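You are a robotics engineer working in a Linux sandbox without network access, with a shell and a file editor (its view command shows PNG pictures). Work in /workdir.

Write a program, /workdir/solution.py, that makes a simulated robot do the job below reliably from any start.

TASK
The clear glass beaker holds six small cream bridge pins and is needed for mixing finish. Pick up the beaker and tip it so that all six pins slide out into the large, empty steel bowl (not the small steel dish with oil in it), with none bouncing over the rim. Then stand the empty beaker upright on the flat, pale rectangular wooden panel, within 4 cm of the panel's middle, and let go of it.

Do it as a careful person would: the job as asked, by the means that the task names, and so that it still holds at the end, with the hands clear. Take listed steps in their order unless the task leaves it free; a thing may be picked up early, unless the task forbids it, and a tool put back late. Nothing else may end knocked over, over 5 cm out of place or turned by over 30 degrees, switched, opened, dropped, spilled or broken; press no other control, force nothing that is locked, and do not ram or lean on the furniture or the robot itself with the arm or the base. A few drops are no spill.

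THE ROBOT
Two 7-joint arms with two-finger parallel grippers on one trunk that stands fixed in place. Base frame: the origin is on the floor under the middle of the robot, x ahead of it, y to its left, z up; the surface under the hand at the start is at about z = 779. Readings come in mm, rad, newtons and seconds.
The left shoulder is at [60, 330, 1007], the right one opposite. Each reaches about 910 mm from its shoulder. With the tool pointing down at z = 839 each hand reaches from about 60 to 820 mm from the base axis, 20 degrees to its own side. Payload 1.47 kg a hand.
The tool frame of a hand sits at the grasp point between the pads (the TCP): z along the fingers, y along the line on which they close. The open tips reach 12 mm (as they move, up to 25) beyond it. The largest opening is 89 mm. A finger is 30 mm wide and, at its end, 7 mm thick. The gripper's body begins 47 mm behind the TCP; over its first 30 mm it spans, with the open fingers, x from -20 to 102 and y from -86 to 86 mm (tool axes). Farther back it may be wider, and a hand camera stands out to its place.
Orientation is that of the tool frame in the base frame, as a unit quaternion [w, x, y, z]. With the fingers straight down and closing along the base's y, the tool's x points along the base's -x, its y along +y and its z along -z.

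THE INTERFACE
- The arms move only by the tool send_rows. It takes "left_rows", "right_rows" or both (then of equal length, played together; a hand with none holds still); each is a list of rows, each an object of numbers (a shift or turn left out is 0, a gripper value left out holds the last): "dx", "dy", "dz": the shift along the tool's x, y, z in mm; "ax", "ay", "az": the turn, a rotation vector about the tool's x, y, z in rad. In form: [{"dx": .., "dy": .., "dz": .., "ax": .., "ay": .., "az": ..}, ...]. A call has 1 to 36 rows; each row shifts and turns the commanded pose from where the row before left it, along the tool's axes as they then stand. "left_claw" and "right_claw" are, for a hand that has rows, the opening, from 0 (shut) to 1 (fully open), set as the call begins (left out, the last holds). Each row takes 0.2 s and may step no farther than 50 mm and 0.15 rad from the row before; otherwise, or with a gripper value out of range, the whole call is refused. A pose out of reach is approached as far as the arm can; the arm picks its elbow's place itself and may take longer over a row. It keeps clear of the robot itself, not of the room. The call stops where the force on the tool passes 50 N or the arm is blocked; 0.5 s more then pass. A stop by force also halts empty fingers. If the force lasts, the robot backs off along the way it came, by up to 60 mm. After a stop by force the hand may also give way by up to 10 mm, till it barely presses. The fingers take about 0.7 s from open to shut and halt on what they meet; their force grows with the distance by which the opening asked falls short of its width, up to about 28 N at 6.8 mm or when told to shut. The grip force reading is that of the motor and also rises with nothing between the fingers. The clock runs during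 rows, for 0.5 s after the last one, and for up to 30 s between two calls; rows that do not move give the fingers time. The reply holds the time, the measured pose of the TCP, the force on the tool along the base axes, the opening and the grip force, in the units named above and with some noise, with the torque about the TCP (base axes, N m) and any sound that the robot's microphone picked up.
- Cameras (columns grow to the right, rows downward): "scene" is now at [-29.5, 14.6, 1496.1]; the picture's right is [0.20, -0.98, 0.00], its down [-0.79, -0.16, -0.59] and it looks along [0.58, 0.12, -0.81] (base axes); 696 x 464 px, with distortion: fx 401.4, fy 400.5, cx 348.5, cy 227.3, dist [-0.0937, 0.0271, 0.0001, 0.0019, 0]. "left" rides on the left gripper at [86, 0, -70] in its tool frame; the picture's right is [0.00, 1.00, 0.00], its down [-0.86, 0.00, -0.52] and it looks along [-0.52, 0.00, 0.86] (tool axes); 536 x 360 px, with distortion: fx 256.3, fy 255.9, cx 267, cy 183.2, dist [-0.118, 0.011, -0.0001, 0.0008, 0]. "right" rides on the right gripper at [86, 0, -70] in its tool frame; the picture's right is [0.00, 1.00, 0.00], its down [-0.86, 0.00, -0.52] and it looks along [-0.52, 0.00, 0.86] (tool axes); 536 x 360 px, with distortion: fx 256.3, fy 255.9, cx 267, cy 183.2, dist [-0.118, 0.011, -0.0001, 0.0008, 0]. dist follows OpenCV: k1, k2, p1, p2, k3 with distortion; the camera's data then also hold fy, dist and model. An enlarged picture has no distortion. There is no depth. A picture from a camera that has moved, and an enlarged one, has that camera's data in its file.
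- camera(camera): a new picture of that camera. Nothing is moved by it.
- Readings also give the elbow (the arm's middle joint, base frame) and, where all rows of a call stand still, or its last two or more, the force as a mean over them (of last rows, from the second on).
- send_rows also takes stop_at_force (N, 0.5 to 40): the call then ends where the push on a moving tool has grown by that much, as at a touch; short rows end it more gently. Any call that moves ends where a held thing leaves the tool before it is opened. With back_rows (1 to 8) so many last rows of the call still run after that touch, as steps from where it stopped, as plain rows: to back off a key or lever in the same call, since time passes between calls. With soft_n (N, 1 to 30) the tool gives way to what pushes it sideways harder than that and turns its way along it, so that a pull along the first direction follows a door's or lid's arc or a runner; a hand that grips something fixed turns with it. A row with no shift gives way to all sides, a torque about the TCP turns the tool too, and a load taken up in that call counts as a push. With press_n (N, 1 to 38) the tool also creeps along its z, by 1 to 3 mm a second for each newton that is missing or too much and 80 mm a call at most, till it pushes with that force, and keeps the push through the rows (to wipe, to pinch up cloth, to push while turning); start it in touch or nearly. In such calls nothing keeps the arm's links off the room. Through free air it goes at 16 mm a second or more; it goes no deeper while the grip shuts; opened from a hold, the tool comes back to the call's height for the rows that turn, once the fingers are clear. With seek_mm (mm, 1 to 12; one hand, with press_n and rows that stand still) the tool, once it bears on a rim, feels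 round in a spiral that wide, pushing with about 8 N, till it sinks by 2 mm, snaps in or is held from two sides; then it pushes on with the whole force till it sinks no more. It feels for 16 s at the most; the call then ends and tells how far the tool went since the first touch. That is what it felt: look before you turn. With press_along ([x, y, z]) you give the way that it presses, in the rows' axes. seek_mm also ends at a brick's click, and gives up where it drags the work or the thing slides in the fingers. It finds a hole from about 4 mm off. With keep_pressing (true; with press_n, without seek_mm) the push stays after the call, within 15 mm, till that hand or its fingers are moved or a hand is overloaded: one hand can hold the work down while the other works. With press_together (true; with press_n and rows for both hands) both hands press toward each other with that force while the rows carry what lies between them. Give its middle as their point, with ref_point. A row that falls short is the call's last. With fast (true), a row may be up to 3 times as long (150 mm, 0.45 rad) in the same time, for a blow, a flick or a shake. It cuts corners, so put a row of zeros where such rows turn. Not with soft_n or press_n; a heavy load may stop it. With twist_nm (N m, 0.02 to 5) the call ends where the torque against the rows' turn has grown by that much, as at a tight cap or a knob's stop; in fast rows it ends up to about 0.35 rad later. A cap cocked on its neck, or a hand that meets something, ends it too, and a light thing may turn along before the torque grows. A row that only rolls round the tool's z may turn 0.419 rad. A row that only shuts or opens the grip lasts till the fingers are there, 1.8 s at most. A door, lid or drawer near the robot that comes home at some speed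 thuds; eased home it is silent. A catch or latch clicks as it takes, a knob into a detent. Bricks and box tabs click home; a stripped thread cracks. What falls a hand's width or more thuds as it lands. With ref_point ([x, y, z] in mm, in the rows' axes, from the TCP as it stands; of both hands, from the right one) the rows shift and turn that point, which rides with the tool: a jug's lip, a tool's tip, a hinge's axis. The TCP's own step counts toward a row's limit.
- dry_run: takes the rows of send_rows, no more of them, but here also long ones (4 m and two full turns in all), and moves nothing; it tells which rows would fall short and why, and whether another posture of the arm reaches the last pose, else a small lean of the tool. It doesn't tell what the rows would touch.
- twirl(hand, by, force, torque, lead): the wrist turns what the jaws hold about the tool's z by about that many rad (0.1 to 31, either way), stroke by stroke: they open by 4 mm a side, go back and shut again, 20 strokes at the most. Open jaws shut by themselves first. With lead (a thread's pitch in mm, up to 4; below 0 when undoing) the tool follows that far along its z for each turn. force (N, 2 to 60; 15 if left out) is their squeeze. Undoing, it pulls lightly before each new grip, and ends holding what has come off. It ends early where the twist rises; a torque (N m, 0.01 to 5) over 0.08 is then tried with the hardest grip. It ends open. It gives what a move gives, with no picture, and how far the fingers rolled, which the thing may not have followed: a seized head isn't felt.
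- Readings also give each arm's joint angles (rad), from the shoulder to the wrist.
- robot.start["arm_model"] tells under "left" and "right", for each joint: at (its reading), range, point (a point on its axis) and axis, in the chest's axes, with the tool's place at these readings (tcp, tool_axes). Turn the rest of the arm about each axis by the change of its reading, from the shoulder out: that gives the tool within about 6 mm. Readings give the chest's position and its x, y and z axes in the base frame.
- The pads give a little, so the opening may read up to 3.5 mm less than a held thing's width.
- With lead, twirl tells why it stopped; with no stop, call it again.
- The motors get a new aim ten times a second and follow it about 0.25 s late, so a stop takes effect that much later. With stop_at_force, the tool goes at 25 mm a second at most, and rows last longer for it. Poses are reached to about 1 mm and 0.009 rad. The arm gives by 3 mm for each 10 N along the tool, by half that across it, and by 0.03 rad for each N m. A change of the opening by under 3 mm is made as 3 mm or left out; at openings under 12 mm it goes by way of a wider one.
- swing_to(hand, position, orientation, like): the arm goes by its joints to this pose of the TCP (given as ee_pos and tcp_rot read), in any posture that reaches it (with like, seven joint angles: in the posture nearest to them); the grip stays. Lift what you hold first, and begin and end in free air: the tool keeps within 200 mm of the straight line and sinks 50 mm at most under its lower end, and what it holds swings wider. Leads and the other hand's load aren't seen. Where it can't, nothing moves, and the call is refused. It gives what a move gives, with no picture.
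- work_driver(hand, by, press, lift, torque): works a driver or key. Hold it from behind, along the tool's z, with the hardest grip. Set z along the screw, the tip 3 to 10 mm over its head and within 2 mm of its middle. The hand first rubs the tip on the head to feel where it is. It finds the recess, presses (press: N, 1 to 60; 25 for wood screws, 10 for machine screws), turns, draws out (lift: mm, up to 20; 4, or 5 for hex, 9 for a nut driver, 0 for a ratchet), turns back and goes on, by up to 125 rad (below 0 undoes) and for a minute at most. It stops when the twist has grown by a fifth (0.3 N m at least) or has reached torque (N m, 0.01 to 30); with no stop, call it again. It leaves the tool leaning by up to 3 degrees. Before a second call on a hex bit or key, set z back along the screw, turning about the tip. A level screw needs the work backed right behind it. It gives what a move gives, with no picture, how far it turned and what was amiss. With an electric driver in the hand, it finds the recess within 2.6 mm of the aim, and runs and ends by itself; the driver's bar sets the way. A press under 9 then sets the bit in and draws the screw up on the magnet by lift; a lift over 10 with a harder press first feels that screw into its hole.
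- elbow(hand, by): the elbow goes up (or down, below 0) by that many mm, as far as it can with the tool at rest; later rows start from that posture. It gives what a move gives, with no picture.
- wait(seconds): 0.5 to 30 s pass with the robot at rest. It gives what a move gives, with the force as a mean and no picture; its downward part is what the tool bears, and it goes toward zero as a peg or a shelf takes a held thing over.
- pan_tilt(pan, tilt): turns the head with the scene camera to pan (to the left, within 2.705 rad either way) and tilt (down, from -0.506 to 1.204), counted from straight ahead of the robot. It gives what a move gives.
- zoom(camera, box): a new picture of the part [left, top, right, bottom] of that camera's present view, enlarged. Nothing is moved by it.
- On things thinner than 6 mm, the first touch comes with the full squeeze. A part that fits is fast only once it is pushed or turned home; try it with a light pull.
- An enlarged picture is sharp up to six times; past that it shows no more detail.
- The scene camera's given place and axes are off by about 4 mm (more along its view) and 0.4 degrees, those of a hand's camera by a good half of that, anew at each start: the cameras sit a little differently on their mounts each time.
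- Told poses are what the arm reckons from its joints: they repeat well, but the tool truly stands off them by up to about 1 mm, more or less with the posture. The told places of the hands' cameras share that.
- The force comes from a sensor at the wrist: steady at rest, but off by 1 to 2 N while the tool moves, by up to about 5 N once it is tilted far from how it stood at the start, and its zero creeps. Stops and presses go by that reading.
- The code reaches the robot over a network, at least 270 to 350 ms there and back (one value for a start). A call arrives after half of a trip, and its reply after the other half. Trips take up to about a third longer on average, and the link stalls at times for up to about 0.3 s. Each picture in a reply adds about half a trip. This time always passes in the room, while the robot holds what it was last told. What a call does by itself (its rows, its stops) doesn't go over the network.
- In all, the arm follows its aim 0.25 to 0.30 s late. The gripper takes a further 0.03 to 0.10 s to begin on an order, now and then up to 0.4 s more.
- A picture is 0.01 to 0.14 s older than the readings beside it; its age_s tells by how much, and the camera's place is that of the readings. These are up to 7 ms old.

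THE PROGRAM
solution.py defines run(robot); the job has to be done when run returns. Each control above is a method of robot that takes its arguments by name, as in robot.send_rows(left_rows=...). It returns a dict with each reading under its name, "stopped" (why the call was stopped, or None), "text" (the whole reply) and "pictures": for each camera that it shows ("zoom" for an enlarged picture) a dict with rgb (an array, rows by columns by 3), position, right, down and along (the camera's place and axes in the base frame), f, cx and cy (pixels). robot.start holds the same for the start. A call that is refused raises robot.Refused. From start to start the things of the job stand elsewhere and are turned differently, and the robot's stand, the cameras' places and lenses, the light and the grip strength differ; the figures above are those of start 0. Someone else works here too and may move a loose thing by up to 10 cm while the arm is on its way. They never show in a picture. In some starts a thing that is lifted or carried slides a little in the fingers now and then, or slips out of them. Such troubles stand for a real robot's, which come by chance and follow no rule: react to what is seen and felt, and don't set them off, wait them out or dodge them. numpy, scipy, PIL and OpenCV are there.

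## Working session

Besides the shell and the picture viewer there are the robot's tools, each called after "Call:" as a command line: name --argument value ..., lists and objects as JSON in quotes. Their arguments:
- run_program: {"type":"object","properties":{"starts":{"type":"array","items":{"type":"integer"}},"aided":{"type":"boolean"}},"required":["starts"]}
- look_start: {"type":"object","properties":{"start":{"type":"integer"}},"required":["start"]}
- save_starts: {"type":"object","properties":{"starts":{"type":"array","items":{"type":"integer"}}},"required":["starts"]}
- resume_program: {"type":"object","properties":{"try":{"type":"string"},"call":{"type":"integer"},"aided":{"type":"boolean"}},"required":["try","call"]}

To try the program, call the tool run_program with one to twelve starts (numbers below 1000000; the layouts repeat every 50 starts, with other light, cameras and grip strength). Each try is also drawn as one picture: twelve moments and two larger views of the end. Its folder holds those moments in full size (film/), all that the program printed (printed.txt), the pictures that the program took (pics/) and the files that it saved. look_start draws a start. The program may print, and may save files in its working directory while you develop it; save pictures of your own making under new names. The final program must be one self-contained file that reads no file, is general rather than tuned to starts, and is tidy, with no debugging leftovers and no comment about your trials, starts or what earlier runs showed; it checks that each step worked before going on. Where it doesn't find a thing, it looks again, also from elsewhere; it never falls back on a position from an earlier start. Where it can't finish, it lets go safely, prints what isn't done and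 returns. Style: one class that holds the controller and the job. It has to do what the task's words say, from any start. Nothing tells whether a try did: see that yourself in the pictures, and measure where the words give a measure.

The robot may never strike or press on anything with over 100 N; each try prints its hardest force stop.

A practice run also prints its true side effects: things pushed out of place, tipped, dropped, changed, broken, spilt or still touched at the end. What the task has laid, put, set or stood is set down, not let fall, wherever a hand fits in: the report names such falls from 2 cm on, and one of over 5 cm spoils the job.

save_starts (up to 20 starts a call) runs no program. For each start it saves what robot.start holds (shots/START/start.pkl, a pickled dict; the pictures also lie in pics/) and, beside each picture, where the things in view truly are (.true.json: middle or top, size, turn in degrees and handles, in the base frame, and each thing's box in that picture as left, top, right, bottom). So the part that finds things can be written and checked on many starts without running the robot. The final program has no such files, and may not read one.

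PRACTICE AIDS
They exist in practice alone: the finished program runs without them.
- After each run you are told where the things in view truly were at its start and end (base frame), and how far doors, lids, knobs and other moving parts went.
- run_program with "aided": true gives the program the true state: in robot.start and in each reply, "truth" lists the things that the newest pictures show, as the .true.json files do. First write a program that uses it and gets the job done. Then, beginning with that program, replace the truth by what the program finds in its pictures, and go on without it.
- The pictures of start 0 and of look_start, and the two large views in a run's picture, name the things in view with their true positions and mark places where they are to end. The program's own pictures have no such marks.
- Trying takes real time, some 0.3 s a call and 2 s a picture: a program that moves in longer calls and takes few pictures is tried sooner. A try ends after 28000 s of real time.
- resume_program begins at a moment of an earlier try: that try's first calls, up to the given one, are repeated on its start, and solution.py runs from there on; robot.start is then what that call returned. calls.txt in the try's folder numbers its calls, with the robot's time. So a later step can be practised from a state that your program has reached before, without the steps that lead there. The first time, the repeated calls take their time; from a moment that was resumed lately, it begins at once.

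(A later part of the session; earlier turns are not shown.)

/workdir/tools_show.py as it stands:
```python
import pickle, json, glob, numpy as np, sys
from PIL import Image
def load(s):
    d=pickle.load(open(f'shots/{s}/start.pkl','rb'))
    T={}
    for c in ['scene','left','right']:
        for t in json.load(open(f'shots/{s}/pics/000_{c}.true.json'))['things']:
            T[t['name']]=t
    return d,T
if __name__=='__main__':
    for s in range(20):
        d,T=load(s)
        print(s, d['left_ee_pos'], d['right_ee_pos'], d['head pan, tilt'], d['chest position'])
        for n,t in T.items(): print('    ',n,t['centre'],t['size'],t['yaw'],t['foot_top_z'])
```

```bash
cd /workdir && cat > solution.py <<'E'
import numpy as np, pickle
def run(robot):
    s=robot.start
    print(s.keys())
    print(s.get('truth'))
    out={}
    def box(name,cam,m=12):
        pass
    for b in ([355,195,445,275],[480,150,600,240],[195,190,315,280],[220,0,400,170],[380,0,696,240]):
        r=robot.zoom(camera='scene',box=b)
        print(r['text'])
        print({k:(v if k!='rgb' else v.shape) for k,v in r['pictures']['zoom'].items()})
    r=robot.zoom(camera='left',box=[130,110,250,190])
    r=robot.zoom(camera='right',box=[320,115,440,195])
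    r=robot.camera(camera='right')
    print(r.keys(), r['text'])
    r=robot.send_rows(right_rows=[{'dz':-10}])
    print(r.keys(), r['text'], r.get('pictures',{}).keys())
    r=robot.dry_run(right_rows=[{'dx':-600},{'dx':-100}])
    print(r)
    r=robot.dry_run(right_rows=[{'az':3.0},{'ay':-1.4}])
    print(r)
    r=robot.pan_tilt(pan=0.0,tilt=0.8)
    print(r.keys(), r['text'], r.get('pictures',{}).keys())
    r=robot.wait(seconds=0.5)
    print(r.keys(), r['text'], r.get('pictures',{}).keys())
    print([a for a in dir(robot) if not a.startswith('__')])
E
python3 - <<'E'
import sys; sys.path.insert(0,'/workdir')
import os; os.chdir('/workdir')
from tools_show import *
print({tuple(load(s)[1]['mixing beaker']['foot_top_z']) for s in range(40)})
for s in range(40):
    d,T=load(s)
    b=np.array(T['mixing beaker']['centre'][:2]); a=np.radians(T['mixing beaker']['yaw']+90)
    R=np.array([[np.cos(a),np.sin(a)],[-np.sin(a),np.cos(a)]])
    print(s,(R@(np.array(T['steel parts dish']['centre'][:2])-b)).round(),(R@(np.array(T['spruce panel']['centre'][:2])-b)).round())
for s in (21,22,34,36):
    for n,t in load(s)[1].items(): print(s,t)
E
```

```text
{(779.0, 874.0)}
0 [ 166. -285.] [-28. 299.]
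1 [ 178. -268.] [-79. 231.]
2 [ 229. -261.] [-23. 180.]
3 [ 131. -241.] [-17. 335.]
4 [ 151. -249.] [-58. 277.]
5 [ 169. -256.] [ 18. 208.]
6 [ 160. -260.] [-57. 276.]
7 [ 219. -315.] [-23. 184.]
8 [ 187. -281.] [-66. 314.]
9 [ 229. -282.] [-47. 340.]
10 [ 210. -319.] [-30. 316.]
11 [ 115. -280.] [-99. 267.]
12 [ 137. -278.] [-40. 197.]
13 [ 140. -312.] [-82. 145.]
14 [ 187. -227.] [-11. 199.]
15 [ 207. -262.] [ 16. 187.]
16 [ 179. -297.] [-66. 174.]
17 [ 181. -247.] [-37. 372.]
18 [ 159. -257.] [ -4. 172.]
19 [ 258. -246.] [-50. 334.]
20 [ 214. -316.] [-65. 198.]
21 [ 311. -254.] [-63. 289.]
22 [ 239. -291.] [-12. 177.]
23 [ 116. -253.] [ 15. 166.]
24 [ 179. -302.] [-54. 343.]
25 [ 211. -307.] [-68. 369.]
26 [ 158. -273.] [ -4. 259.]
27 [ 138. -336.] [-46. 305.]
28 [ 188. -256.] [-13. 348.]
29 [ 224. -306.] [-34. 164.]
30 [ 124. -277.] [-41. 279.]
31 [ 306. -305.] [  2. 159.]
32 [ 236. -288.] [-61. 308.]
33 [ 168. -283.] [-19. 276.]
34 [ 154. -283.] [ -8. 325.]
35 [ 136. -259.] [-33. 189.]
36 [ 297. -260.] [-30. 334.]
37 [ 238. -282.] [-68. 335.]
38 [ 296. -222.] [-87. 259.]
39 [ 182. -329.] [-36. 363.]
21 {'name': 'mixing beaker', 'centre': [345.0, -28.0, 827.0], 'size': [75.0, 71.0, 95.0], 'yaw': -90.0, 'tilt': 0, 'foot_top_z': [779.0, 874.0], 'box': [320, 60, 381, 115]}
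21 {'name': 'steel parts dish', 'centre': [656.0, -282.0, 800.0], 'size': [150.0, 146.0, 42.0], 'yaw': -89.0, 'tilt': 0, 'foot_top_z': [779.0, 821.0], 'box': [180, 196, 247, 251]}
21 {'name': 'bridge pin', 'centre': [337.0, -16.0, 786.0], 'size': [28.0, 7.0, 7.0], 'yaw': -72.0, 'tilt': 60, 'foot_top_z': [780.0, 792.0], 'box': [341, 73, 356, 81]}
21 {'name': 'spruce panel', 'centre': [282.0, 261.0, 785.0], 'size': [200.0, 110.0, 12.0], 'yaw': -87.0, 'tilt': 0, 'foot_top_z': [779.0, 791.0], 'box': [431, 14, 550, 98]}
21 {'name': 'spare rosewood fretboard', 'centre': [485.0, 60.0, 783.0], 'size': [440.0, 58.0, 8.0], 'yaw': -90.0, 'tilt': 0, 'foot_top_z': [779.0, 787.0], 'box': [267, 138, 470, 166]}
22 {'name': 'mixing beaker', 'centre': [401.0, -370.0, 827.0], 'size': [75.0, 71.0, 95.0], 'yaw': -135.0, 'tilt': 0, 'foot_top_z': [779.0, 874.0], 'box': [328, 79, 384, 132]}
22 {'name': 'steel parts dish', 'centre': [364.0, -745.0, 800.0], 'size': [150.0, 146.0, 42.0], 'yaw': 166.0, 'tilt': 0, 'foot_top_z': [779.0, 821.0], 'box': [98, 34, 185, 125]}
22 {'name': 'bridge pin', 'centre': [404.0, -355.0, 786.0], 'size': [28.0, 7.0, 7.0], 'yaw': -117.0, 'tilt': 60, 'foot_top_z': [780.0, 792.0], 'box': [349, 96, 361, 105]}
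22 {'name': 'spruce panel', 'centre': [518.0, -236.0, 785.0], 'size': [200.0, 110.0, 12.0], 'yaw': 85.0, 'tilt': 0, 'foot_top_z': [779.0, 791.0], 'box': [349, 126, 452, 181]}
22 {'name': 'cover screw bag', 'centre': [606.0, -777.0, 1022.0], 'size': [65.0, 63.0, 25.0], 'yaw': -135.0, 'tilt': 0, 'foot_top_z': [1010.0, 1035.0], 'box': [86, 243, 123, 284]}
22 {'name': 'saddle screw bag', 'centre': [675.0, -708.0, 1024.0], 'size': [66.0, 63.0, 28.0], 'yaw': -135.0, 'tilt': 0, 'foot_top_z': [1010.0, 1038.0]}
22 {'name': 'rod nut bag', 'centre': [537.0, -845.0, 1021.0], 'size': [64.0, 63.0, 21.0], 'yaw': -135.0, 'tilt': 0, 'foot_top_z': [1010.0, 1031.0], 'box': [33, 213, 78, 250]}
22 {'name': 'top second small parts cabinet drawer', 'centre': [628.0, -800.0, 1027.0], 'handles': [[570.0, -741.0, 1043.0]], 'moves': 'slides', 'axis': [-0.71, 0.71, 0.0], 'now': 0.0, 'shut_open': [0.0, 125.0], 'box': [70, 234, 134, 289]}
22 {'name': 'top left small parts cabinet drawer', 'centre': [697.0, -731.0, 1027.0], 'handles': [[638.0, -673.0, 1043.0]], 'moves': 'slides', 'axis': [-0.71, 0.71, 0.0], 'now': 0.0, 'shut_open': [0.0, 125.0], 'box': [164, 281, 195, 326]}
22 {'name': 'lock washer bag', 'centre': [605.0, -776.0, 952.0], 'size': [64.0, 62.0, 29.0], 'yaw': -135.0, 'tilt': 0, 'foot_top_z': [937.0, 966.0], 'box': [108, 215, 143, 250]}
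22 {'name': 'top third small parts cabinet drawer', 'centre': [560.0, -868.0, 1027.0], 'handles': [[501.0, -810.0, 1043.0]], 'moves': 'slides', 'axis': [-0.71, 0.71, 0.0], 'now': 0.0, 'shut_open': [0.0, 125.0], 'box': [8, 195, 91, 265]}
22 {'name': 'pot nut bag', 'centre': [674.0, -708.0, 950.0], 'size': [66.0, 63.0, 25.0], 'yaw': -135.0, 'tilt': 0, 'foot_top_z': [937.0, 962.0], 'box': [173, 254, 190, 273]}
22 {'name': 'eyelet bag', 'centre': [537.0, -846.0, 949.0], 'size': [66.0, 63.0, 24.0], 'yaw': -135.0, 'tilt': 0, 'foot_top_z': [937.0, 961.0], 'box': [61, 185, 106, 220]}
22 {'name': 'odd screw bag', 'centre': [468.0, -913.0, 1024.0], 'size': [65.0, 64.0, 28.0], 'yaw': -135.0, 'tilt': 0, 'foot_top_z': [1010.0, 1039.0], 'box': [-23, 173, 23, 214]}
22 {'name': 'bone saddle blank', 'centre': [504.0, -518.0, 781.0], 'size': [76.0, 11.0, 3.0], 'yaw': -135.0, 'tilt': 0, 'foot_top_z': [779.0, 782.0], 'box': [255, 133, 283, 160]}
34 {'name': 'mixing beaker', 'centre': [445.0, 72.0, 827.0], 'size': [75.0, 71.0, 95.0], 'yaw': -90.0, 'tilt': 0, 'foot_top_z': [779.0, 874.0], 'box': [330, 64, 397, 123]}
34 {'name': 'steel parts dish', 'centre': [599.0, -211.0, 800.0], 'size': [150.0, 146.0, 42.0], 'yaw': -90.0, 'tilt': 0, 'foot_top_z': [779.0, 821.0], 'box': [152, 137, 232, 209]}
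34 {'name': 'bridge pin', 'centre': [437.0, 84.0, 786.0], 'size': [28.0, 7.0, 7.0], 'yaw': -72.0, 'tilt': 60, 'foot_top_z': [780.0, 792.0], 'box': [351, 76, 369, 85]}
34 {'name': 'spruce panel', 'centre': [437.0, 397.0, 785.0], 'size': [200.0, 110.0, 12.0], 'yaw': -117.0, 'tilt': 0, 'foot_top_z': [779.0, 791.0], 'box': [456, 29, 561, 143]}
34 {'name': 'bone saddle blank', 'centre': [650.0, 34.0, 781.0], 'size': [76.0, 11.0, 3.0], 'yaw': -90.0, 'tilt': 0, 'foot_top_z': [779.0, 782.0], 'box': [300, 185, 337, 190]}
34 {'name': 'spare rosewood fretboard', 'centre': [585.0, 160.0, 783.0], 'size': [440.0, 58.0, 8.0], 'yaw': -90.0, 'tilt': 0, 'foot_top_z': [779.0, 787.0], 'box': [272, 145, 486, 174]}
34 {'name': 'cover screw bag', 'centre': [878.0, -71.0, 1022.0], 'size': [65.0, 63.0, 25.0], 'yaw': -90.0, 'tilt': 0, 'foot_top_z': [1010.0, 1035.0]}
36 {'name': 'mixing beaker', 'centre': [401.0, -370.0, 827.0], 'size': [75.0, 71.0, 95.0], 'yaw': -135.0, 'tilt': 0, 'foot_top_z': [779.0, 874.0], 'box': [303, 70, 358, 126]}
36 {'name': 'steel parts dish', 'centre': [427.0, -764.0, 800.0], 'size': [150.0, 146.0, 42.0], 'yaw': -53.0, 'tilt': 0, 'foot_top_z': [779.0, 821.0], 'box': [67, 68, 149, 153]}
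36 {'name': 'bridge pin', 'centre': [404.0, -355.0, 786.0], 'size': [28.0, 7.0, 7.0], 'yaw': -117.0, 'tilt': 60, 'foot_top_z': [780.0, 792.0], 'box': [323, 89, 337, 98]}
36 {'name': 'spruce panel', 'centre': [616.0, -112.0, 785.0], 'size': [200.0, 110.0, 12.0], 'yaw': 108.0, 'tilt': 0, 'foot_top_z': [779.0, 791.0], 'box': [377, 157, 466, 220]}
36 {'name': 'saddle screw bag', 'centre': [675.0, -708.0, 1024.0], 'size': [66.0, 63.0, 28.0], 'yaw': -135.0, 'tilt': 0, 'foot_top_z': [1010.0, 1038.0]}
36 {'name': 'cover screw bag', 'centre': [606.0, -777.0, 1022.0], 'size': [65.0, 63.0, 25.0], 'yaw': -135.0, 'tilt': 0, 'foot_top_z': [1010.0, 1035.0], 'box': [51, 249, 93, 286]}
36 {'name': 'bone saddle blank', 'centre': [519.0, -542.0, 781.0], 'size': [76.0, 11.0, 3.0], 'yaw': -135.0, 'tilt': 0, 'foot_top_z': [779.0, 782.0], 'box': [216, 136, 248, 164]}
36 {'name': 'top left small parts cabinet drawer', 'centre': [697.0, -731.0, 1027.0], 'handles': [[638.0, -673.0, 1043.0]], 'moves': 'slides', 'axis': [-0.71, 0.71, 0.0], 'now': 0.0, 'shut_open': [0.0, 125.0], 'box': [90, 266, 120, 307]}
36 {'name': 'top second small parts cabinet drawer', 'centre': [628.0, -800.0, 1027.0], 'handles': [[570.0, -741.0, 1043.0]], 'moves': 'slides', 'axis': [-0.71, 0.71, 0.0], 'now': 0.0, 'shut_open': [0.0, 125.0], 'box': [27, 231, 111, 300]}
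36 {'name': 'rod nut bag', 'centre': [537.0, -845.0, 1021.0], 'size': [64.0, 63.0, 21.0], 'yaw': -135.0, 'tilt': 0, 'foot_top_z': [1010.0, 1031.0], 'box': [-3, 212, 42, 250]}
36 {'name': 'pot nut bag', 'centre': [674.0, -708.0, 950.0], 'size': [66.0, 63.0, 25.0], 'yaw': -135.0, 'tilt': 0, 'foot_top_z': [937.0, 962.0]}
36 {'name': 'spare rosewood fretboard', 'centre': [562.0, -406.0, 783.0], 'size': [440.0, 58.0, 8.0], 'yaw': -135.0, 'tilt': 0, 'foot_top_z': [779.0, 787.0], 'box': [207, 84, 364, 230]}
36 {'name': 'lock washer bag', 'centre': [605.0, -776.0, 952.0], 'size': [64.0, 62.0, 29.0], 'yaw': -135.0, 'tilt': 0, 'foot_top_z': [937.0, 966.0], 'box': [75, 217, 114, 250]}
```

Call:
run_program --starts '[0]' --aided true

```text
start 0: the program ran to its end; ended at 8 s after 13 calls; force stops 0; side effects: none; picture: runs/003_start0/film.png
truly, at the start (base frame, mm): mixing beaker middle [445.0, 22.0, 827.0], turned -90.0 degrees; steel parts dish middle [611.0, -263.0, 800.0], turned 150.0 degrees; spruce panel middle [417.0, 321.0, 785.0], turned 115.0 degrees; spare rosewood fretboard middle [585.0, 110.0, 783.0], turned -90.0 degrees
truly, at the end (base frame, mm): mixing beaker middle [445.0, 22.0, 827.0], turned -90.0 degrees; steel parts dish middle [611.0, -263.0, 800.0], turned 150.0 degrees; spruce panel middle [417.0, 321.0, 785.0], turned 115.0 degrees; spare rosewood fretboard middle [585.0, 110.0, 783.0], turned -90.0 degrees
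tures': {}}
dict_keys(['stopped', 'text', 'time', 'left_ee_pos', 'left_tcp_rot', 'left_contact_force', 'left_wrist_torque', 'left_opening', 'left_finger_force', 'left_joint angles', 'left_elbow', 'right_ee_pos', 'right_tcp_rot', 'right_contact_force', 'right_wrist_torque', 'right_opening', 'right_finger_force', 'right_joint angles', 'right_elbow', 'chest position', 'chest axes', 'head pan, tilt', 'truth', 'pictures']) time: 6.8
left_ee_pos: [360.9, 152.5, 1138.6]
left_tcp_rot: [-0.002, -0.001, 1.0, 0.001]
left_contact_force: [-0.1, -0.1, -0.1]
left_wrist_torque: [0.02, -0.01, 0.0]
left_opening: 88.8
left_finger_force: 0.1
left_joint angles: [1.031, -0.436, -0.363, 1.936, -0.15, 1.621, -2.447]
left_elbow: [34.9, 408.1, 1292.9]
right_ee_pos: [361.8, -150.0, 1138.6]
right_tcp_rot: [0.0, 0.0, 1.0, 0.0]
right_contact_force: [0.0, -0.1, 0.0]
right_wrist_torque: [0.01, 0.0, 0.0]
right_opening: 88.8
right_finger_force: 0.1
right_joint angles: [1.075, -0.44, -0.391, 1.932, -0.164, 1.618, -2.431]
right_elbow: [39.0, -411.1, 1293.0]
chest position: [-0.1, 0.0, 1007.2]
chest axes: [[1.0, 0.0, 0.0], [0.0, 1.0, 0.0], [0.0, 0.0, 1.0]]
head pan, tilt: [0.0, 0.799] dict_keys([])
dict_keys(['stopped', 'text', 'time', 'left_ee_pos', 'left_tcp_rot', 'left_contact_force', 'left_mean force', 'left_wrist_torque', 'left_opening', 'left_finger_force', 'left_joint angles', 'left_elbow', 'right_ee_pos', 'right_tcp_rot', 'right_contact_force', 'right_mean force', 'right_wrist_torque', 'right_opening', 'right_finger_force', 'right_joint angles', 'right_elbow', 'chest position', 'chest axes', 'head pan, tilt', 'truth', 'pictures']) time: 8.1
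left_ee_pos: [360.9, 152.5, 1138.6]
left_tcp_rot: [-0.002, -0.001, 1.0, 0.001]
left_contact_force: [0.0, -0.1, -0.1]
left_mean force: [-0.01, -0.14, -0.05]
left_wrist_torque: [0.02, 0.0, 0.0]
left_opening: 88.8
left_finger_force: 0.0
left_joint angles: [1.031, -0.436, -0.363, 1.936, -0.15, 1.621, -2.447]
left_elbow: [34.9, 408.1, 1292.9]
right_ee_pos: [361.8, -150.0, 1138.6]
right_tcp_rot: [0.0, 0.0, 1.0, 0.0]
right_contact_force: [0.3, 0.3, 0.2]
right_mean force: [0.1, 0.09, 0.01]
right_wrist_torque: [-0.05, 0.05, 0.0]
right_opening: 88.8
right_finger_force: 0.0
right_joint angles: [1.075, -0.44, -0.391, 1.932, -0.164, 1.618, -2.431]
right_elbow: [39.0, -411.1, 1293.0]
chest position: [-0.1, 0.0, 1007.2]
chest axes: [[1.0, 0.0, 0.0], [0.0, 1.0, 0.0], [0.0, 0.0, 1.0]]
head pan, tilt: [0.0, 0.799] dict_keys([])
['Refused', '_answer', '_n', 'start']
```

```bash
cd /workdir && ls runs/003_start0 runs/003_start0/pics; grep -v -E "^(left_|right_|chest|head|time)" runs/003_start0/printed.txt | cut -c1-900; cat runs/003_start0/calls.txt
python3 - <<'E'
from PIL import Image
import glob
fs=sorted(glob.glob('/workdir/runs/003_start0/pics/*zoom*.png'))
print([(f,Image.open(f).size) for f in fs])
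W=Image.new('RGB',(1400,1000))
for i,f in enumerate([fs[0],fs[1],fs[2],fs[5]]):
    W.paste(Image.open(f),((i%2)*700,(i//2)*500))
W.save('/workdir/pics/a.png')
E
```

```text
runs/003_start0:
calls.txt
film
film.png
pics
printed.txt
solution.py

runs/003_start0/pics:
000_left.json
000_left.png
000_right.json
000_right.png
000_scene.json
000_scene.png
001_zoom.json
001_zoom.png
002_zoom.json
002_zoom.png
003_zoom.json
003_zoom.png
004_zoom.json
004_zoom.png
005_zoom.json
005_zoom.png
006_zoom.json
006_zoom.png
007_zoom.json
007_zoom.png
008_right.json
008_right.png
dict_keys(['stopped', 'text', 'time', 'left_ee_pos', 'left_tcp_rot', 'left_contact_force', 'left_wrist_torque', 'left_opening', 'left_finger_force', 'left_joint angles', 'left_elbow', 'right_ee_pos', 'right_tcp_rot', 'right_contact_force', 'right_wrist_torque', 'right_opening', 'right_finger_force', 'right_joint angles', 'right_elbow', 'chest position', 'chest axes', 'head pan, tilt', 'truth', 'pictures', 'arm_model'])
[{'name': 'mixing beaker', 'centre': [445.0, 22.0, 827.0], 'size': [75.0, 71.0, 95.0], 'yaw': -90.0, 'tilt': 0, 'foot_top_z': [779.0, 874.0]}, {'name': 'steel parts dish', 'centre': [611.0, -263.0, 800.0], 'size': [150.0, 146.0, 42.0], 'yaw': 150.0, 'tilt': 0, 'foot_top_z': [779.0, 821.0]}, {'name': 'spruce panel', 'centre': [417.0, 321.0, 785.0], 'size': [200.0, 110.0, 12.0], 'yaw': 115.0, 'tilt': 0, 'foot_top_z': [779.0, 791.0]}, {'name': 'spare rosewood fretboard', 'centre': [585.0, 110.0, 783.0], 'size': [440.0, 58.0, 8.0], 'yaw': -90.0, 'tilt': 0, 'foot_top_z': [779.0, 787.0]}]
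5.70 times; it has an f, cx and cy of its own
{'position': array([ -29.5,   14.6, 1496.1]), 'right': array([ 0.1984, -0.9801,  0.    ]), 'down': array([-0.7919, -0.1603, -0.5893]), 'along': array([ 0.5775,  0.1169, -0.8079]), 'f': 2288.9, 'cx': 52.8, 'cy': 185.3, 'age_s': 0.026, 'rgb': (460, 696, 3)}
4.92 times; it has an f, cx and cy of its own
{'position': array([ -29.5,   14.6, 1496.1]), 'right': array([ 0.1984, -0.9801,  0.    ]), 'down': array([-0.7919, -0.1603, -0.5893]), 'along': array([ 0.5776,  0.1169, -0.8079]), 'f': 1975.5, 'cx': -618.8, 'cy': 394.9, 'age_s': 0.033, 'rgb': (460, 696, 3)}
5.01 times; it has an f, cx and cy of its own
{'position': array([ -29.5,   14.6, 1496.1]), 'right': array([ 0.1984, -0.9801,  0.    ]), 'down': array([-0.7919, -0.1603, -0.5893]), 'along': array([ 0.5776,  0.1169, -0.8079]), 'f': 2012.3, 'cx': 823.4, 'cy': 190.5, 'age_s': 0.051, 'rgb': (460, 696, 3)}
2.56 times; it has an f, cx and cy of its own
{'position': array([ -29.5,   14.6, 1496.1]), 'right': array([ 0.1984, -0.9801,  0.    ]), 'down': array([-0.7919, -0.1603, -0.5893]), 'along': array([ 0.5776,  0.1169, -0.8079]), 'f': 1028.4, 'cx': 452.0, 'cy': 607.1, 'age_s': 0.042, 'rgb': (460, 696, 3)}
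1.78 times; it has an f, cx and cy of its own
{'position': array([ -29.5,   14.6, 1496.1]), 'right': array([ 0.1984, -0.9801,  0.    ]), 'down': array([-0.7919, -0.1603, -0.5893]), 'along': array([ 0.5776,  0.1169, -0.8079]), 'f': 713.3, 'cx': -2.0, 'cy': 435.8, 'age_s': 0.036, 'rgb': (460, 696, 3)}
dict_keys(['stopped', 'text', 'taken', 'truth', 'pictures']) taken
dict_keys(['stopped', 'text', 'time', 'left_ee_pos', 'left_tcp_rot', 'left_contact_force', 'left_wrist_torque', 'left_opening', 'left_finger_force', 'left_joint angles', 'left_elbow', 'right_ee_pos', 'right_tcp_rot', 'right_contact_force', 'right_wrist_torque', 'right_opening', 'right_finger_force', 'right_joint angles', 'right_elbow', "right joints allow a turn about the tool's z of", 'chest position', 'chest axes', 'head pan, tilt', 'truth', 'pictures']) time: 4.7
right joints allow a turn about the tool's z of: [6.283, -0.698]
{'stopped': None, 'text': 'right hand would fall short: row 1, 2 (row 1: the arm is stretched; short by 327.0 mm and 0.0 rad; no clear posture reaches the last pose from here)', 'right hand would fall short': 'row 1, 2 (row 1: the arm is stretched; short by 327.0 mm and 0.0 rad; no clear posture reaches the last pose from here)', 'truth': [{'name': 'mixing beaker', 'centre': [445.0, 22.0, 827.0], 'size': [75.0, 71.0, 95.0], 'yaw': -90.0, 'tilt': 0, 'foot_top_z': [779.0, 874.0]}, {'name': 'steel parts dish', 'centre': [611.0, -263.0, 800.0], 'size': [150.0, 146.0, 42.0], 'yaw': 150.0, 'tilt': 0, 'foot_top_z': [779.0, 821.0]}, {'name': 'spruce panel', 'centre': [417.0, 321.0, 785.0], 'size': [200.0, 110.0, 12.0], 'yaw': 115.0, 'tilt': 0, 'foot_top_z': [779.0, 791.0]}, {'name': 'spare rosewood fretboard', 'centre': [585.0, 110.0, 783.0], 'size': [440.0, 58.0, 8.0], 'yaw': -90.0, 'tilt':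 0, 
{'stopped': None, 'text': 'every row is in reach', 'every row is in reach': '', 'truth': [{'name': 'mixing beaker', 'centre': [445.0, 22.0, 827.0], 'size': [75.0, 71.0, 95.0], 'yaw': -90.0, 'tilt': 0, 'foot_top_z': [779.0, 874.0]}, {'name': 'steel parts dish', 'centre': [611.0, -263.0, 800.0], 'size': [150.0, 146.0, 42.0], 'yaw': 150.0, 'tilt': 0, 'foot_top_z': [779.0, 821.0]}, {'name': 'spruce panel', 'centre': [417.0, 321.0, 785.0], 'size': [200.0, 110.0, 12.0], 'yaw': 115.0, 'tilt': 0, 'foot_top_z': [779.0, 791.0]}, {'name': 'spare rosewood fretboard', 'centre': [585.0, 110.0, 783.0], 'size': [440.0, 58.0, 8.0], 'yaw': -90.0, 'tilt': 0, 'foot_top_z': [779.0, 787.0]}], 'pictures': {}}
dict_keys(['stopped', 'text', 'time', 'left_ee_pos', 'left_tcp_rot', 'left_contact_force', 'left_wrist_torque', 'left_opening', 'left_finger_force', 'left_joint angles', 'left_elbow', 'right_ee_pos', 'right_tcp_rot', 'right_contact_force', 'right_wrist_torque', 'right_opening', 'right_finger_force', 'right_joint angles', 'right_elbow', 'chest position', 'chest axes', 'head pan, tilt', 'truth', 'pictures']) time: 6.8
dict_keys(['stopped', 'text', 'time', 'left_ee_pos', 'left_tcp_rot', 'left_contact_force', 'left_mean force', 'left_wrist_torque', 'left_opening', 'left_finger_force', 'left_joint angles', 'left_elbow', 'right_ee_pos', 'right_tcp_rot', 'right_contact_force', 'right_mean force', 'right_wrist_torque', 'right_opening', 'right_finger_force', 'right_joint angles', 'right_elbow', 'chest position', 'chest axes', 'head pan, tilt', 'truth', 'pictures']) time: 8.1
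['Refused', '_answer', '_n', 'start']
1 0.2 s zoom
2 0.6 s zoom
3 1.1 s zoom
4 1.6 s zoom
5 2.0 s zoom
6 2.5 s zoom
7 3.0 s zoom
8 3.5 s camera
9 4.7 s send_rows
10 5.1 s dry_run
11 5.4 s dry_run
12 6.8 s pan_tilt
13 8.1 s wait
[('/workdir/runs/003_start0/pics/001_zoom.png', (696, 460)), ('/workdir/runs/003_start0/pics/002_zoom.png', (696, 460)), ('/workdir/runs/003_start0/pics/003_zoom.png', (696, 460)), ('/workdir/runs/003_start0/pics/004_zoom.png', (696, 460)), ('/workdir/runs/003_start0/pics/005_zoom.png', (696, 460)), ('/workdir/runs/003_start0/pics/006_zoom.png', (536, 357)), ('/workdir/runs/003_start0/pics/007_zoom.png', (536, 357))]
```

View /workdir/pics/a.png

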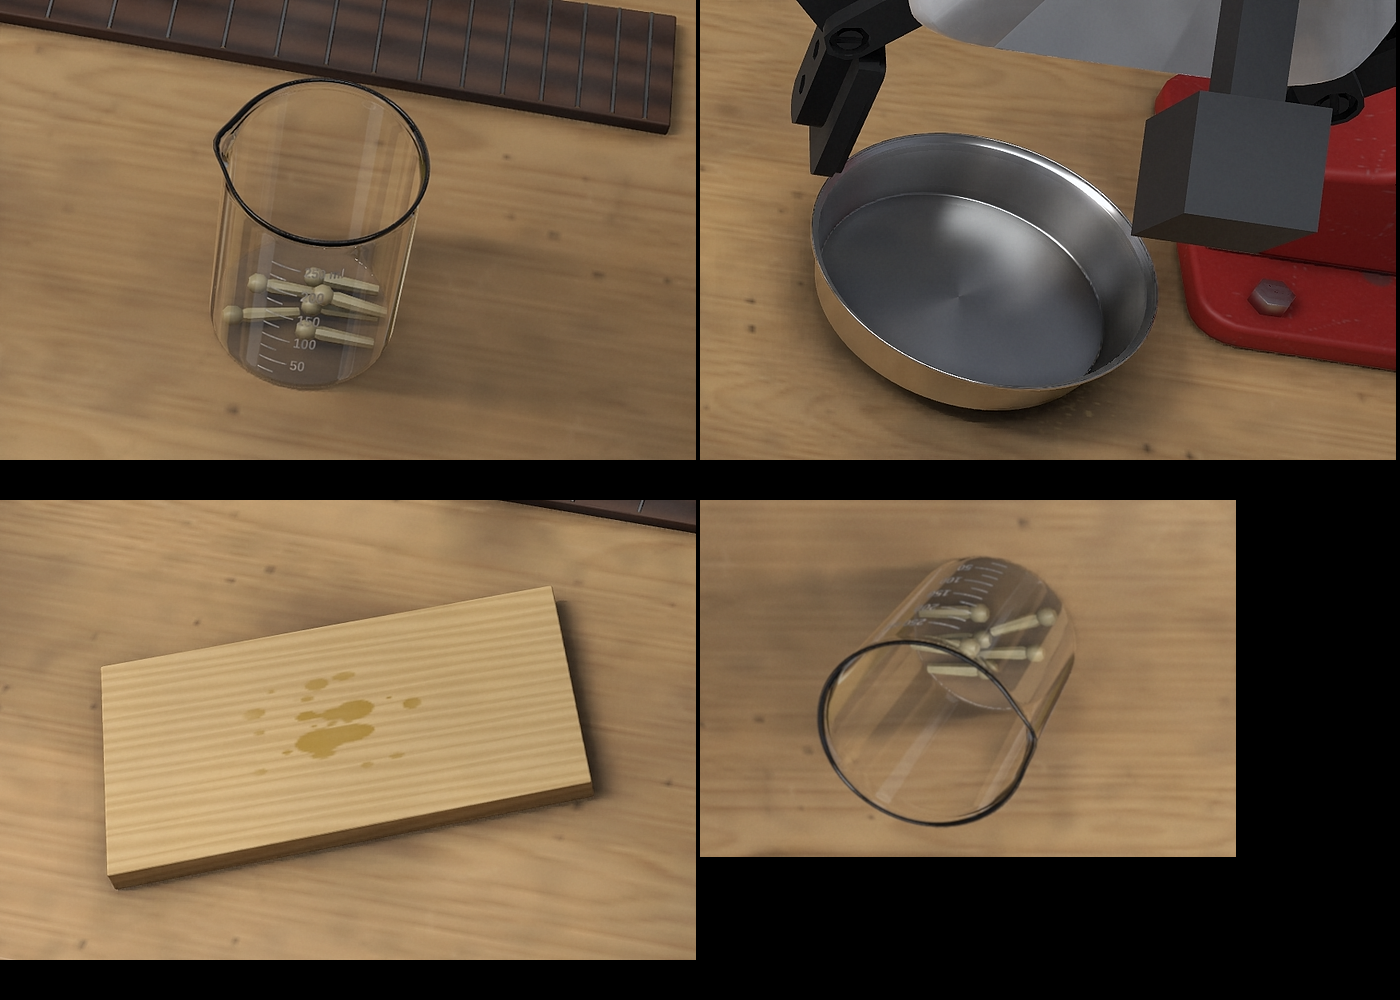

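```bash
cd /workdir && cat > geo.py <<'E'
import numpy as np, cv2
from scipy.spatial.transform import Rotation as Rot
def project(p,P):
    d=np.asarray(P,float)-p['position']
    z=d@p['along']; x=(d@p['right'])/z; y=(d@p['down'])/z
    ok=z>1
    if 'dist' in p:
        k1,k2,p1,p2,k3=p['dist']; r2=x*x+y*y; ok&=r2<2.6
        g=1+r2*(k1+r2*(k2+r2*k3))
        x,y=x*g+2*p1*x*y+p2*(r2+2*x*x), y*g+p1*(r2+2*y*y)+2*p2*x*y
    return np.stack([np.where(ok,p['f']*x+p['cx'],-1e4),np.where(ok,p.get('fy',p['f'])*y+p['cy'],-1e4)],-1)
def ray(p,uv):
    K=np.array([[p['f'],0,p['cx']],[0,p.get('fy',p['f']),p['cy']],[0,0,1]])
    xy=cv2.undistortPoints(np.array(uv,float).reshape(-1,1,2),K,np.array(p.get('dist',np.zeros(5)),float)).reshape(-1,2)
    d=xy[:,:1]*p['right']+xy[:,1:]*p['down']+p['along']
    return d/np.linalg.norm(d,axis=1,keepdims=True)
def tri(obs):
    A=np.zeros((3,3));b=np.zeros(3)
    for p,uv in obs:
        d=ray(p,uv)[0];M=np.eye(3)-np.outer(d,d);A+=M;b+=M@p['position']
    return np.linalg.solve(A,b)
def loadpic(base):
    import json
    from PIL import Image
    p={k:(np.array(v) if isinstance(v,list) else v) for k,v in json.load(open(base+'.json')).items()}
    p['rgb']=np.array(Image.open(base+'.png').convert('RGB'))
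    return p
E
python3 - <<'E'
from tools_show import *
from geo import *
tiles=[]
for s,c in ((31,'right'),(21,'right'),(39,'right'),(36,'right'),(27,'right'),(38,'scene')):
    d,T=load(s)
    b=np.array(T['mixing beaker']['centre'][:2]); a=np.radians(T['mixing beaker']['yaw']+90)
    U=np.array([np.cos(a),np.sin(a)]);V=np.array([-U[1],U[0]])
    u,v=np.meshgrid(np.arange(500,-250,-1.5),np.arange(100,-600,-1.5),indexing='ij')
    P=np.dstack([b[0]+u*U[0]+v*V[0],b[1]+u*U[1]+v*V[1],np.full(u.shape,779.)])
    p=d['pictures'][c]; m=project(p,P).astype(np.float32)
    im=cv2.remap(p['rgb'],m[...,0],m[...,1],cv2.INTER_CUBIC)
    for uu in range(-200,501,100):
        for vv in range(-500,101,100):
            cv2.drawMarker(im,(int((100-vv)/1.5),int((500-uu)/1.5)),(0,255,0) if uu or vv else (255,255,0),cv2.MARKER_CROSS,7)
    tiles.append(im)
Image.fromarray(np.vstack([np.hstack(tiles[:3]),np.hstack(tiles[3:])])).save('pics/a.png')
E
```

```text
(no output)
```

View /workdir/pics/a.png

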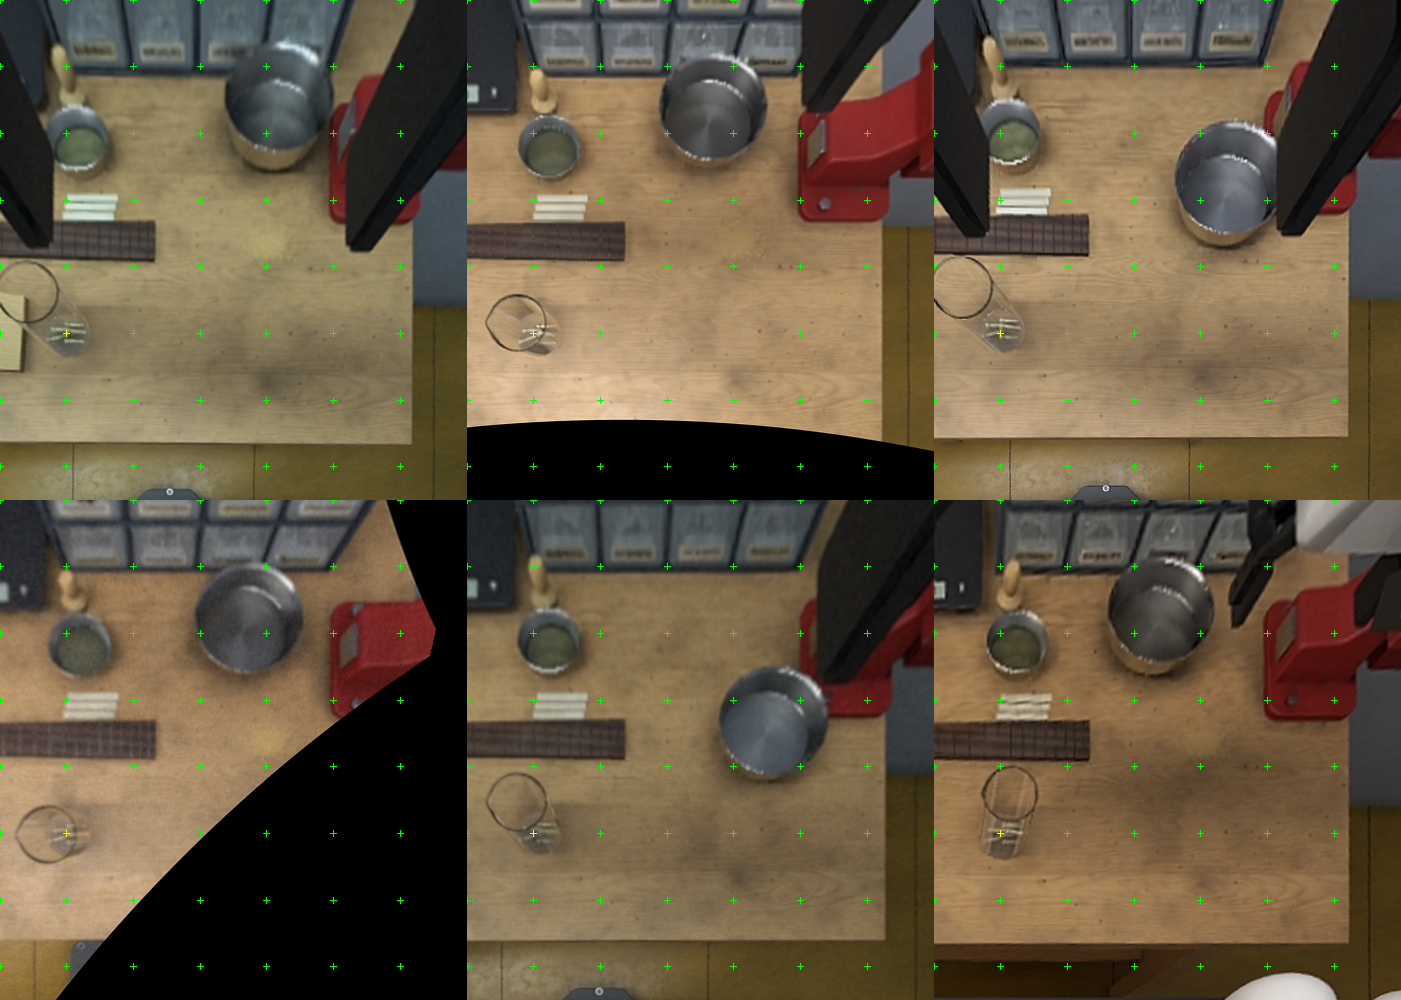

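```bash
cd /workdir && cat > kin.py <<'E'
import numpy as np
from scipy.spatial.transform import Rotation as Rot
UP=np.array([0,0,1.])
def unit(v): v=np.asarray(v,float); return v/np.linalg.norm(v)
def turn(axis,a):
    x,y,z=axis; K=np.array([[0,-z,y],[z,0,-x],[-y,x,0]])
    return np.eye(3)+np.sin(a)*K+(1-np.cos(a))*K@K
def head(a): return np.array([np.cos(a),np.sin(a),0])
def side_grip(h,al):
    z=np.cos(al)*head(h)-np.sin(al)*UP; x=np.sin(al)*head(h)+np.cos(al)*UP
    return np.column_stack([x,np.cross(z,x),z])
def quat(R):
    x,y,z,w=Rot.from_matrix(R).as_quat(); return [float(w),float(x),float(y),float(z)]
def mat(q): return Rot.from_quat([q[1],q[2],q[3],q[0]]).as_matrix()
class Arm:
    def __init__(s,start,hand):
        m=start['arm_model'][hand]; C=np.array(start['chest axes']).T; c=np.array(start['chest position'])
        s.at=np.array(m['at']); s.lim=np.array(m['range'])
        s.pt=np.array(m['point'])@C.T+c; s.ax=np.array([unit(a) for a in m['axis']])@C.T
        s.tcp=C@np.array(m['tcp'])+c; s.R=Rot.from_matrix(C@np.array(m['tool_axes']).T).as_matrix()
    def fk(s,q):
        R=np.eye(3);t=np.zeros(3);P=[];A=[]
        for i in range(7):
            P.append(R@s.pt[i]+t);A.append(R@s.ax[i])
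            Q=turn(s.ax[i],q[i]-s.at[i]); t=t+R@(s.pt[i]-Q@s.pt[i]); R=R@Q
        return R@s.tcp+t,R@s.R,np.array(P),np.array(A)
    def ik(s,p,R,q,it=60,rest=None):
        q=np.array(q,float)
        for k in range(it):
            p0,R0,P,A=s.fk(q)
            e=np.r_[(p-p0)/300,Rot.from_matrix(R@R0.T).as_rotvec()]
            if np.abs(e).max()<5e-4 and (rest is None or k>15): return q,True
            J=np.vstack([np.cross(A,p0-P).T/300,A.T])
            Ji=J.T@np.linalg.inv(J@J.T+0.002*np.eye(6))
            dq=Ji@e
            if rest is not None and k<25: dq+=(np.eye(7)-Ji@J)@(rest-q)*np.array([1,1,1,1,0,0,0])*0.3
            dq*=min(1,0.4/np.abs(dq).max())
            q=np.clip(q+dq,s.lim[:,0]+0.05,s.lim[:,1]-0.05)
        return q,False
E
python3 - <<'E'
from tools_show import *
from kin import *
np.set_printoptions(precision=2,suppress=True,linewidth=200)
d,T=load(0)
A=Arm(d,'right'); q0=A.at
print(A.fk(q0)[0])
def path(q,poses):
    out=[]
    for p,R in poses:
        q,ok=A.ik(p,R,q); out.append((q,ok))
    return out
from scipy.spatial.transform import Slerp
def interp(a,b,n=20):
    rv=Rot.from_matrix(b[1]@a[1].T).as_rotvec()
    return [(a[0]+(b[0]-a[0])*t,Rot.from_rotvec(rv*t).as_matrix()@a[1]) for t in np.linspace(0,1,n+1)[1:]]
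for b in ([495,22],[345,-28],[545,72],[401,-370]):
  for h in (30,60,90,110):
    hh=np.radians(h)+ (np.radians(-45) if b[1]<-300 else 0)
    cur=A.fk(q0)[:2]
    mid=(np.array([b[0]-80,b[1]-150,1000.]),side_grip(hh,np.pi/2))
    # roll the positive way
    Rs=[(cur[0],cur[1]@turn([0,0,1],t)) for t in np.linspace(0,(np.pi-hh)%(2*np.pi),20)]
    o=path(q0,Rs+interp(Rs[-1],mid)+interp(mid,(np.array([b[0],b[1],835.]),side_grip(hh,np.radians(12)))))
    q,ok=o[-1]; P=A.fk(q)[2]
    print(b,h,all(k for _,k in o),q,'elbow',P[3].round(),'J6',P[5].round())
E
```

```text
[ 361.77 -149.87 1129.4 ]
[495, 22] 30 True [-1.6  -1.1   2.37  2.41  0.33 -1.25  0.72] elbow [ 105.  -53. 1106.] J6 [ 301. -148.  830.]
[495, 22] 60 True [ 1.05  0.46 -0.54  2.42  2.58  1.21 -2.77] elbow [ 169. -195. 1249.] J6 [ 358. -160.  956.]
[495, 22] 90 True [ 0.63  0.59 -0.36  2.13  1.85  1.42 -2.65] elbow [ 236. -224. 1222.] J6 [ 459. -205.  952.]
[495, 22] 110 True [ 0.49  0.76 -0.29  1.82  1.51  1.6  -2.57] elbow [ 276. -231. 1186.] J6 [ 534. -206.  949.]
[345, -28] 30 False [-1.09 -1.14  2.45  2.84  0.71 -1.29  0.94] elbow [ -41.  -64. 1093.] J6 [ 159. -207.  843.]
[345, -28] 60 False [ 2.35 -1.56 -2.23  2.92 -0.48 -1.11 -1.51] elbow [ 296. -508.  977.] J6 [ 158. -200.  882.]
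[345, -28] 90 True [ 1.92 -1.45 -1.86  2.77  0.49  0.02 -2.3 ] elbow [ 207. -588. 1029.] J6 [ 288. -259.  936.]
[345, -28] 110 True [ 2.29 -0.82 -2.05  2.46  0.93  0.81 -2.58] elbow [ 247. -472. 1190.] J6 [ 385. -256.  949.]
[545, 72] 30 True [ 0.6   0.52  0.17  2.19 -2.86  0.96  2.94] elbow [ 213. -216. 1236.] J6 [357. -54. 959.]
[545, 72] 60 True [ 0.6   0.54 -0.06  2.15  2.54  0.99 -2.86] elbow [ 222. -222. 1232.] J6 [ 414. -113.  958.]
[545, 72] 90 True [ 0.41  0.7  -0.04  1.88  1.79  1.22 -2.57] elbow [ 271. -241. 1197.] J6 [ 504. -156.  949.]
[545, 72] 110 True [ 0.35  0.89 -0.05  1.54  1.44  1.46 -2.42] elbow [ 305. -242. 1150.] J6 [ 576. -161.  942.]
[401, -370] 30 False [-1.97 -1.37  2.53  3.03  0.73 -1.57  1.27] elbow [ 202.  -69. 1024.] J6 [ 145. -376.  864.]
[401, -370] 60 False [ 1.35 -1.21 -2.6   3.01 -1.05 -0.98 -1.14] elbow [  23. -619. 1069.] J6 [ 144. -367.  855.]
[401, -370] 90 True [ 0.64 -1.48 -2.09  2.85 -0.47  0.4  -1.67] elbow [-150. -541. 1007.] J6 [ 178. -486.  894.]
[401, -370] 110 True [ 0.86 -1.44 -1.95  2.59 -0.24  0.79 -1.8 ] elbow [ -94. -584. 1027.] J6 [ 233. -554.  903.]
```

```bash
cd /workdir && cat > devlib.py <<'E'
class Dev:
    def __init__(s,robot):
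        s.r=robot; s.st=robot.start; s.T={t['name']:t for t in robot.start.get('truth',[])}
    def pose(s,h): return np.array(s.st[h+'_ee_pos']),mat(s.st[h+'_tcp_rot'])
    def log(s,h,tag=''):
        r=s.st
        print(tag,r['time'],r['stopped'],r[h+'_ee_pos'],r[h+'_joint angles'],'F',r[h+'_contact_force'],r.get(h+'_mean force'),r[h+'_wrist_torque'],r[h+'_opening'],r[h+'_finger_force'],[l for l in r['text'].split('\n') if not l.startswith(('left_','right_','chest','head','time','right joints','left joints'))])
    def go(s,h,poses,mm=30,rad=0.12,**kw):
        p,R=s.pose(h); rows=[]
        for p1,R1 in poses:
            p1=np.array(p1,float); rv=Rot.from_matrix(R.T@R1).as_rotvec()
            n=max(1,int(np.ceil(max(np.linalg.norm(p1-p)/mm,np.linalg.norm(rv)/rad))))
            for k in range(n):
                d=R.T@(p1-p)/n if k==0 else R.T@step
                if k==0: step=(p1-p)/n
                rows.append(dict(zip(('dx','dy','dz','ax','ay','az'),map(float,np.r_[d,rv/n]))))
                R=R@Rot.from_rotvec(rv/n).as_matrix()
            p=p1
        for i in range(0,len(rows),36):
            s.st=s.r.send_rows(**{h+'_rows':rows[i:i+36]},**kw)
            if s.st['stopped']: break
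        p0,R0=s.pose(h)
        s.log(h,'go err %.1f %.3f'%(np.linalg.norm(p0-p),np.linalg.norm(Rot.from_matrix(R0.T@R).as_rotvec())))
    def claw(s,h,v,n=4):
        s.st=s.r.send_rows(**{h+'_rows':[{}]*n,h+'_claw':v}); s.log(h,'claw')
    def zoom(s,cam,P,rad,pic=None):
        pic=pic or s.r.camera(camera=cam)['pictures'][cam]
        uv=project(pic,P); k=rad*pic['f']/((P-pic['position'])@pic['along'])
        H,W=pic['rgb'].shape[:2]
        b=[max(0,uv[0]-k*1.5),max(0,uv[1]-k),min(W,uv[0]+k*1.5),min(H,uv[1]+k)]
        return s.r.zoom(camera=cam,box=[int(x) for x in b])['pictures']['zoom']
E
cat > exp1.py <<'E'
def run(robot):
    D=Dev(robot); h='right'
    b=np.array(D.T['mixing beaker']['centre']); w=np.array(D.T['steel parts dish']['centre'])
    p,R=D.pose(h)
    # look at the vise from three places
    vise=np.array([b[0]+260,b[1]-470,840])
    for pos,hd in (((b[0]+30,b[1]-420,1130),180),((b[0]+200,b[1]-300,1130),110)):
        D.go(h,[(pos,side_grip(np.radians(hd),np.pi/2))])
        robot.camera(camera=h)
    D.zoom('scene',vise,140)
    hh=np.radians(80); G=side_grip(hh,np.radians(12)); g=np.array([b[0],b[1],835.])
    D.go(h,[((b[0]-20,b[1]-150,1050),side_grip(hh,np.pi/2))])
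    robot.camera(camera=h)
    D.go(h,[(g-80*head(hh)+[0,0,110],G)])
    robot.camera(camera=h)
    D.go(h,[(g-80*head(hh)+[0,0,10],G)],mm=20)
    robot.camera(camera=h)
    robot.camera(camera='left')
    D.zoom('scene',g-G[:,2]*200,200)
    D.go(h,[(g-3*head(hh),G)],mm=15,stop_at_force=5)
    robot.camera(camera=h)
    D.st=robot.wait(seconds=0.5); D.log(h)
    D.claw(h,0.0,5)
    robot.camera(camera=h)
    D.go(h,[(g-3*head(hh)+[0,0,40],G)],mm=10)
    D.st=robot.wait(seconds=0.5); D.log(h)
    robot.camera(camera=h)
    D.zoom('scene',g-G[:,2]*60,120)
    D.zoom('left',g-G[:,2]*60,120)
E
cat geo.py kin.py devlib.py exp1.py > solution.py
```

```text
(no output)
```

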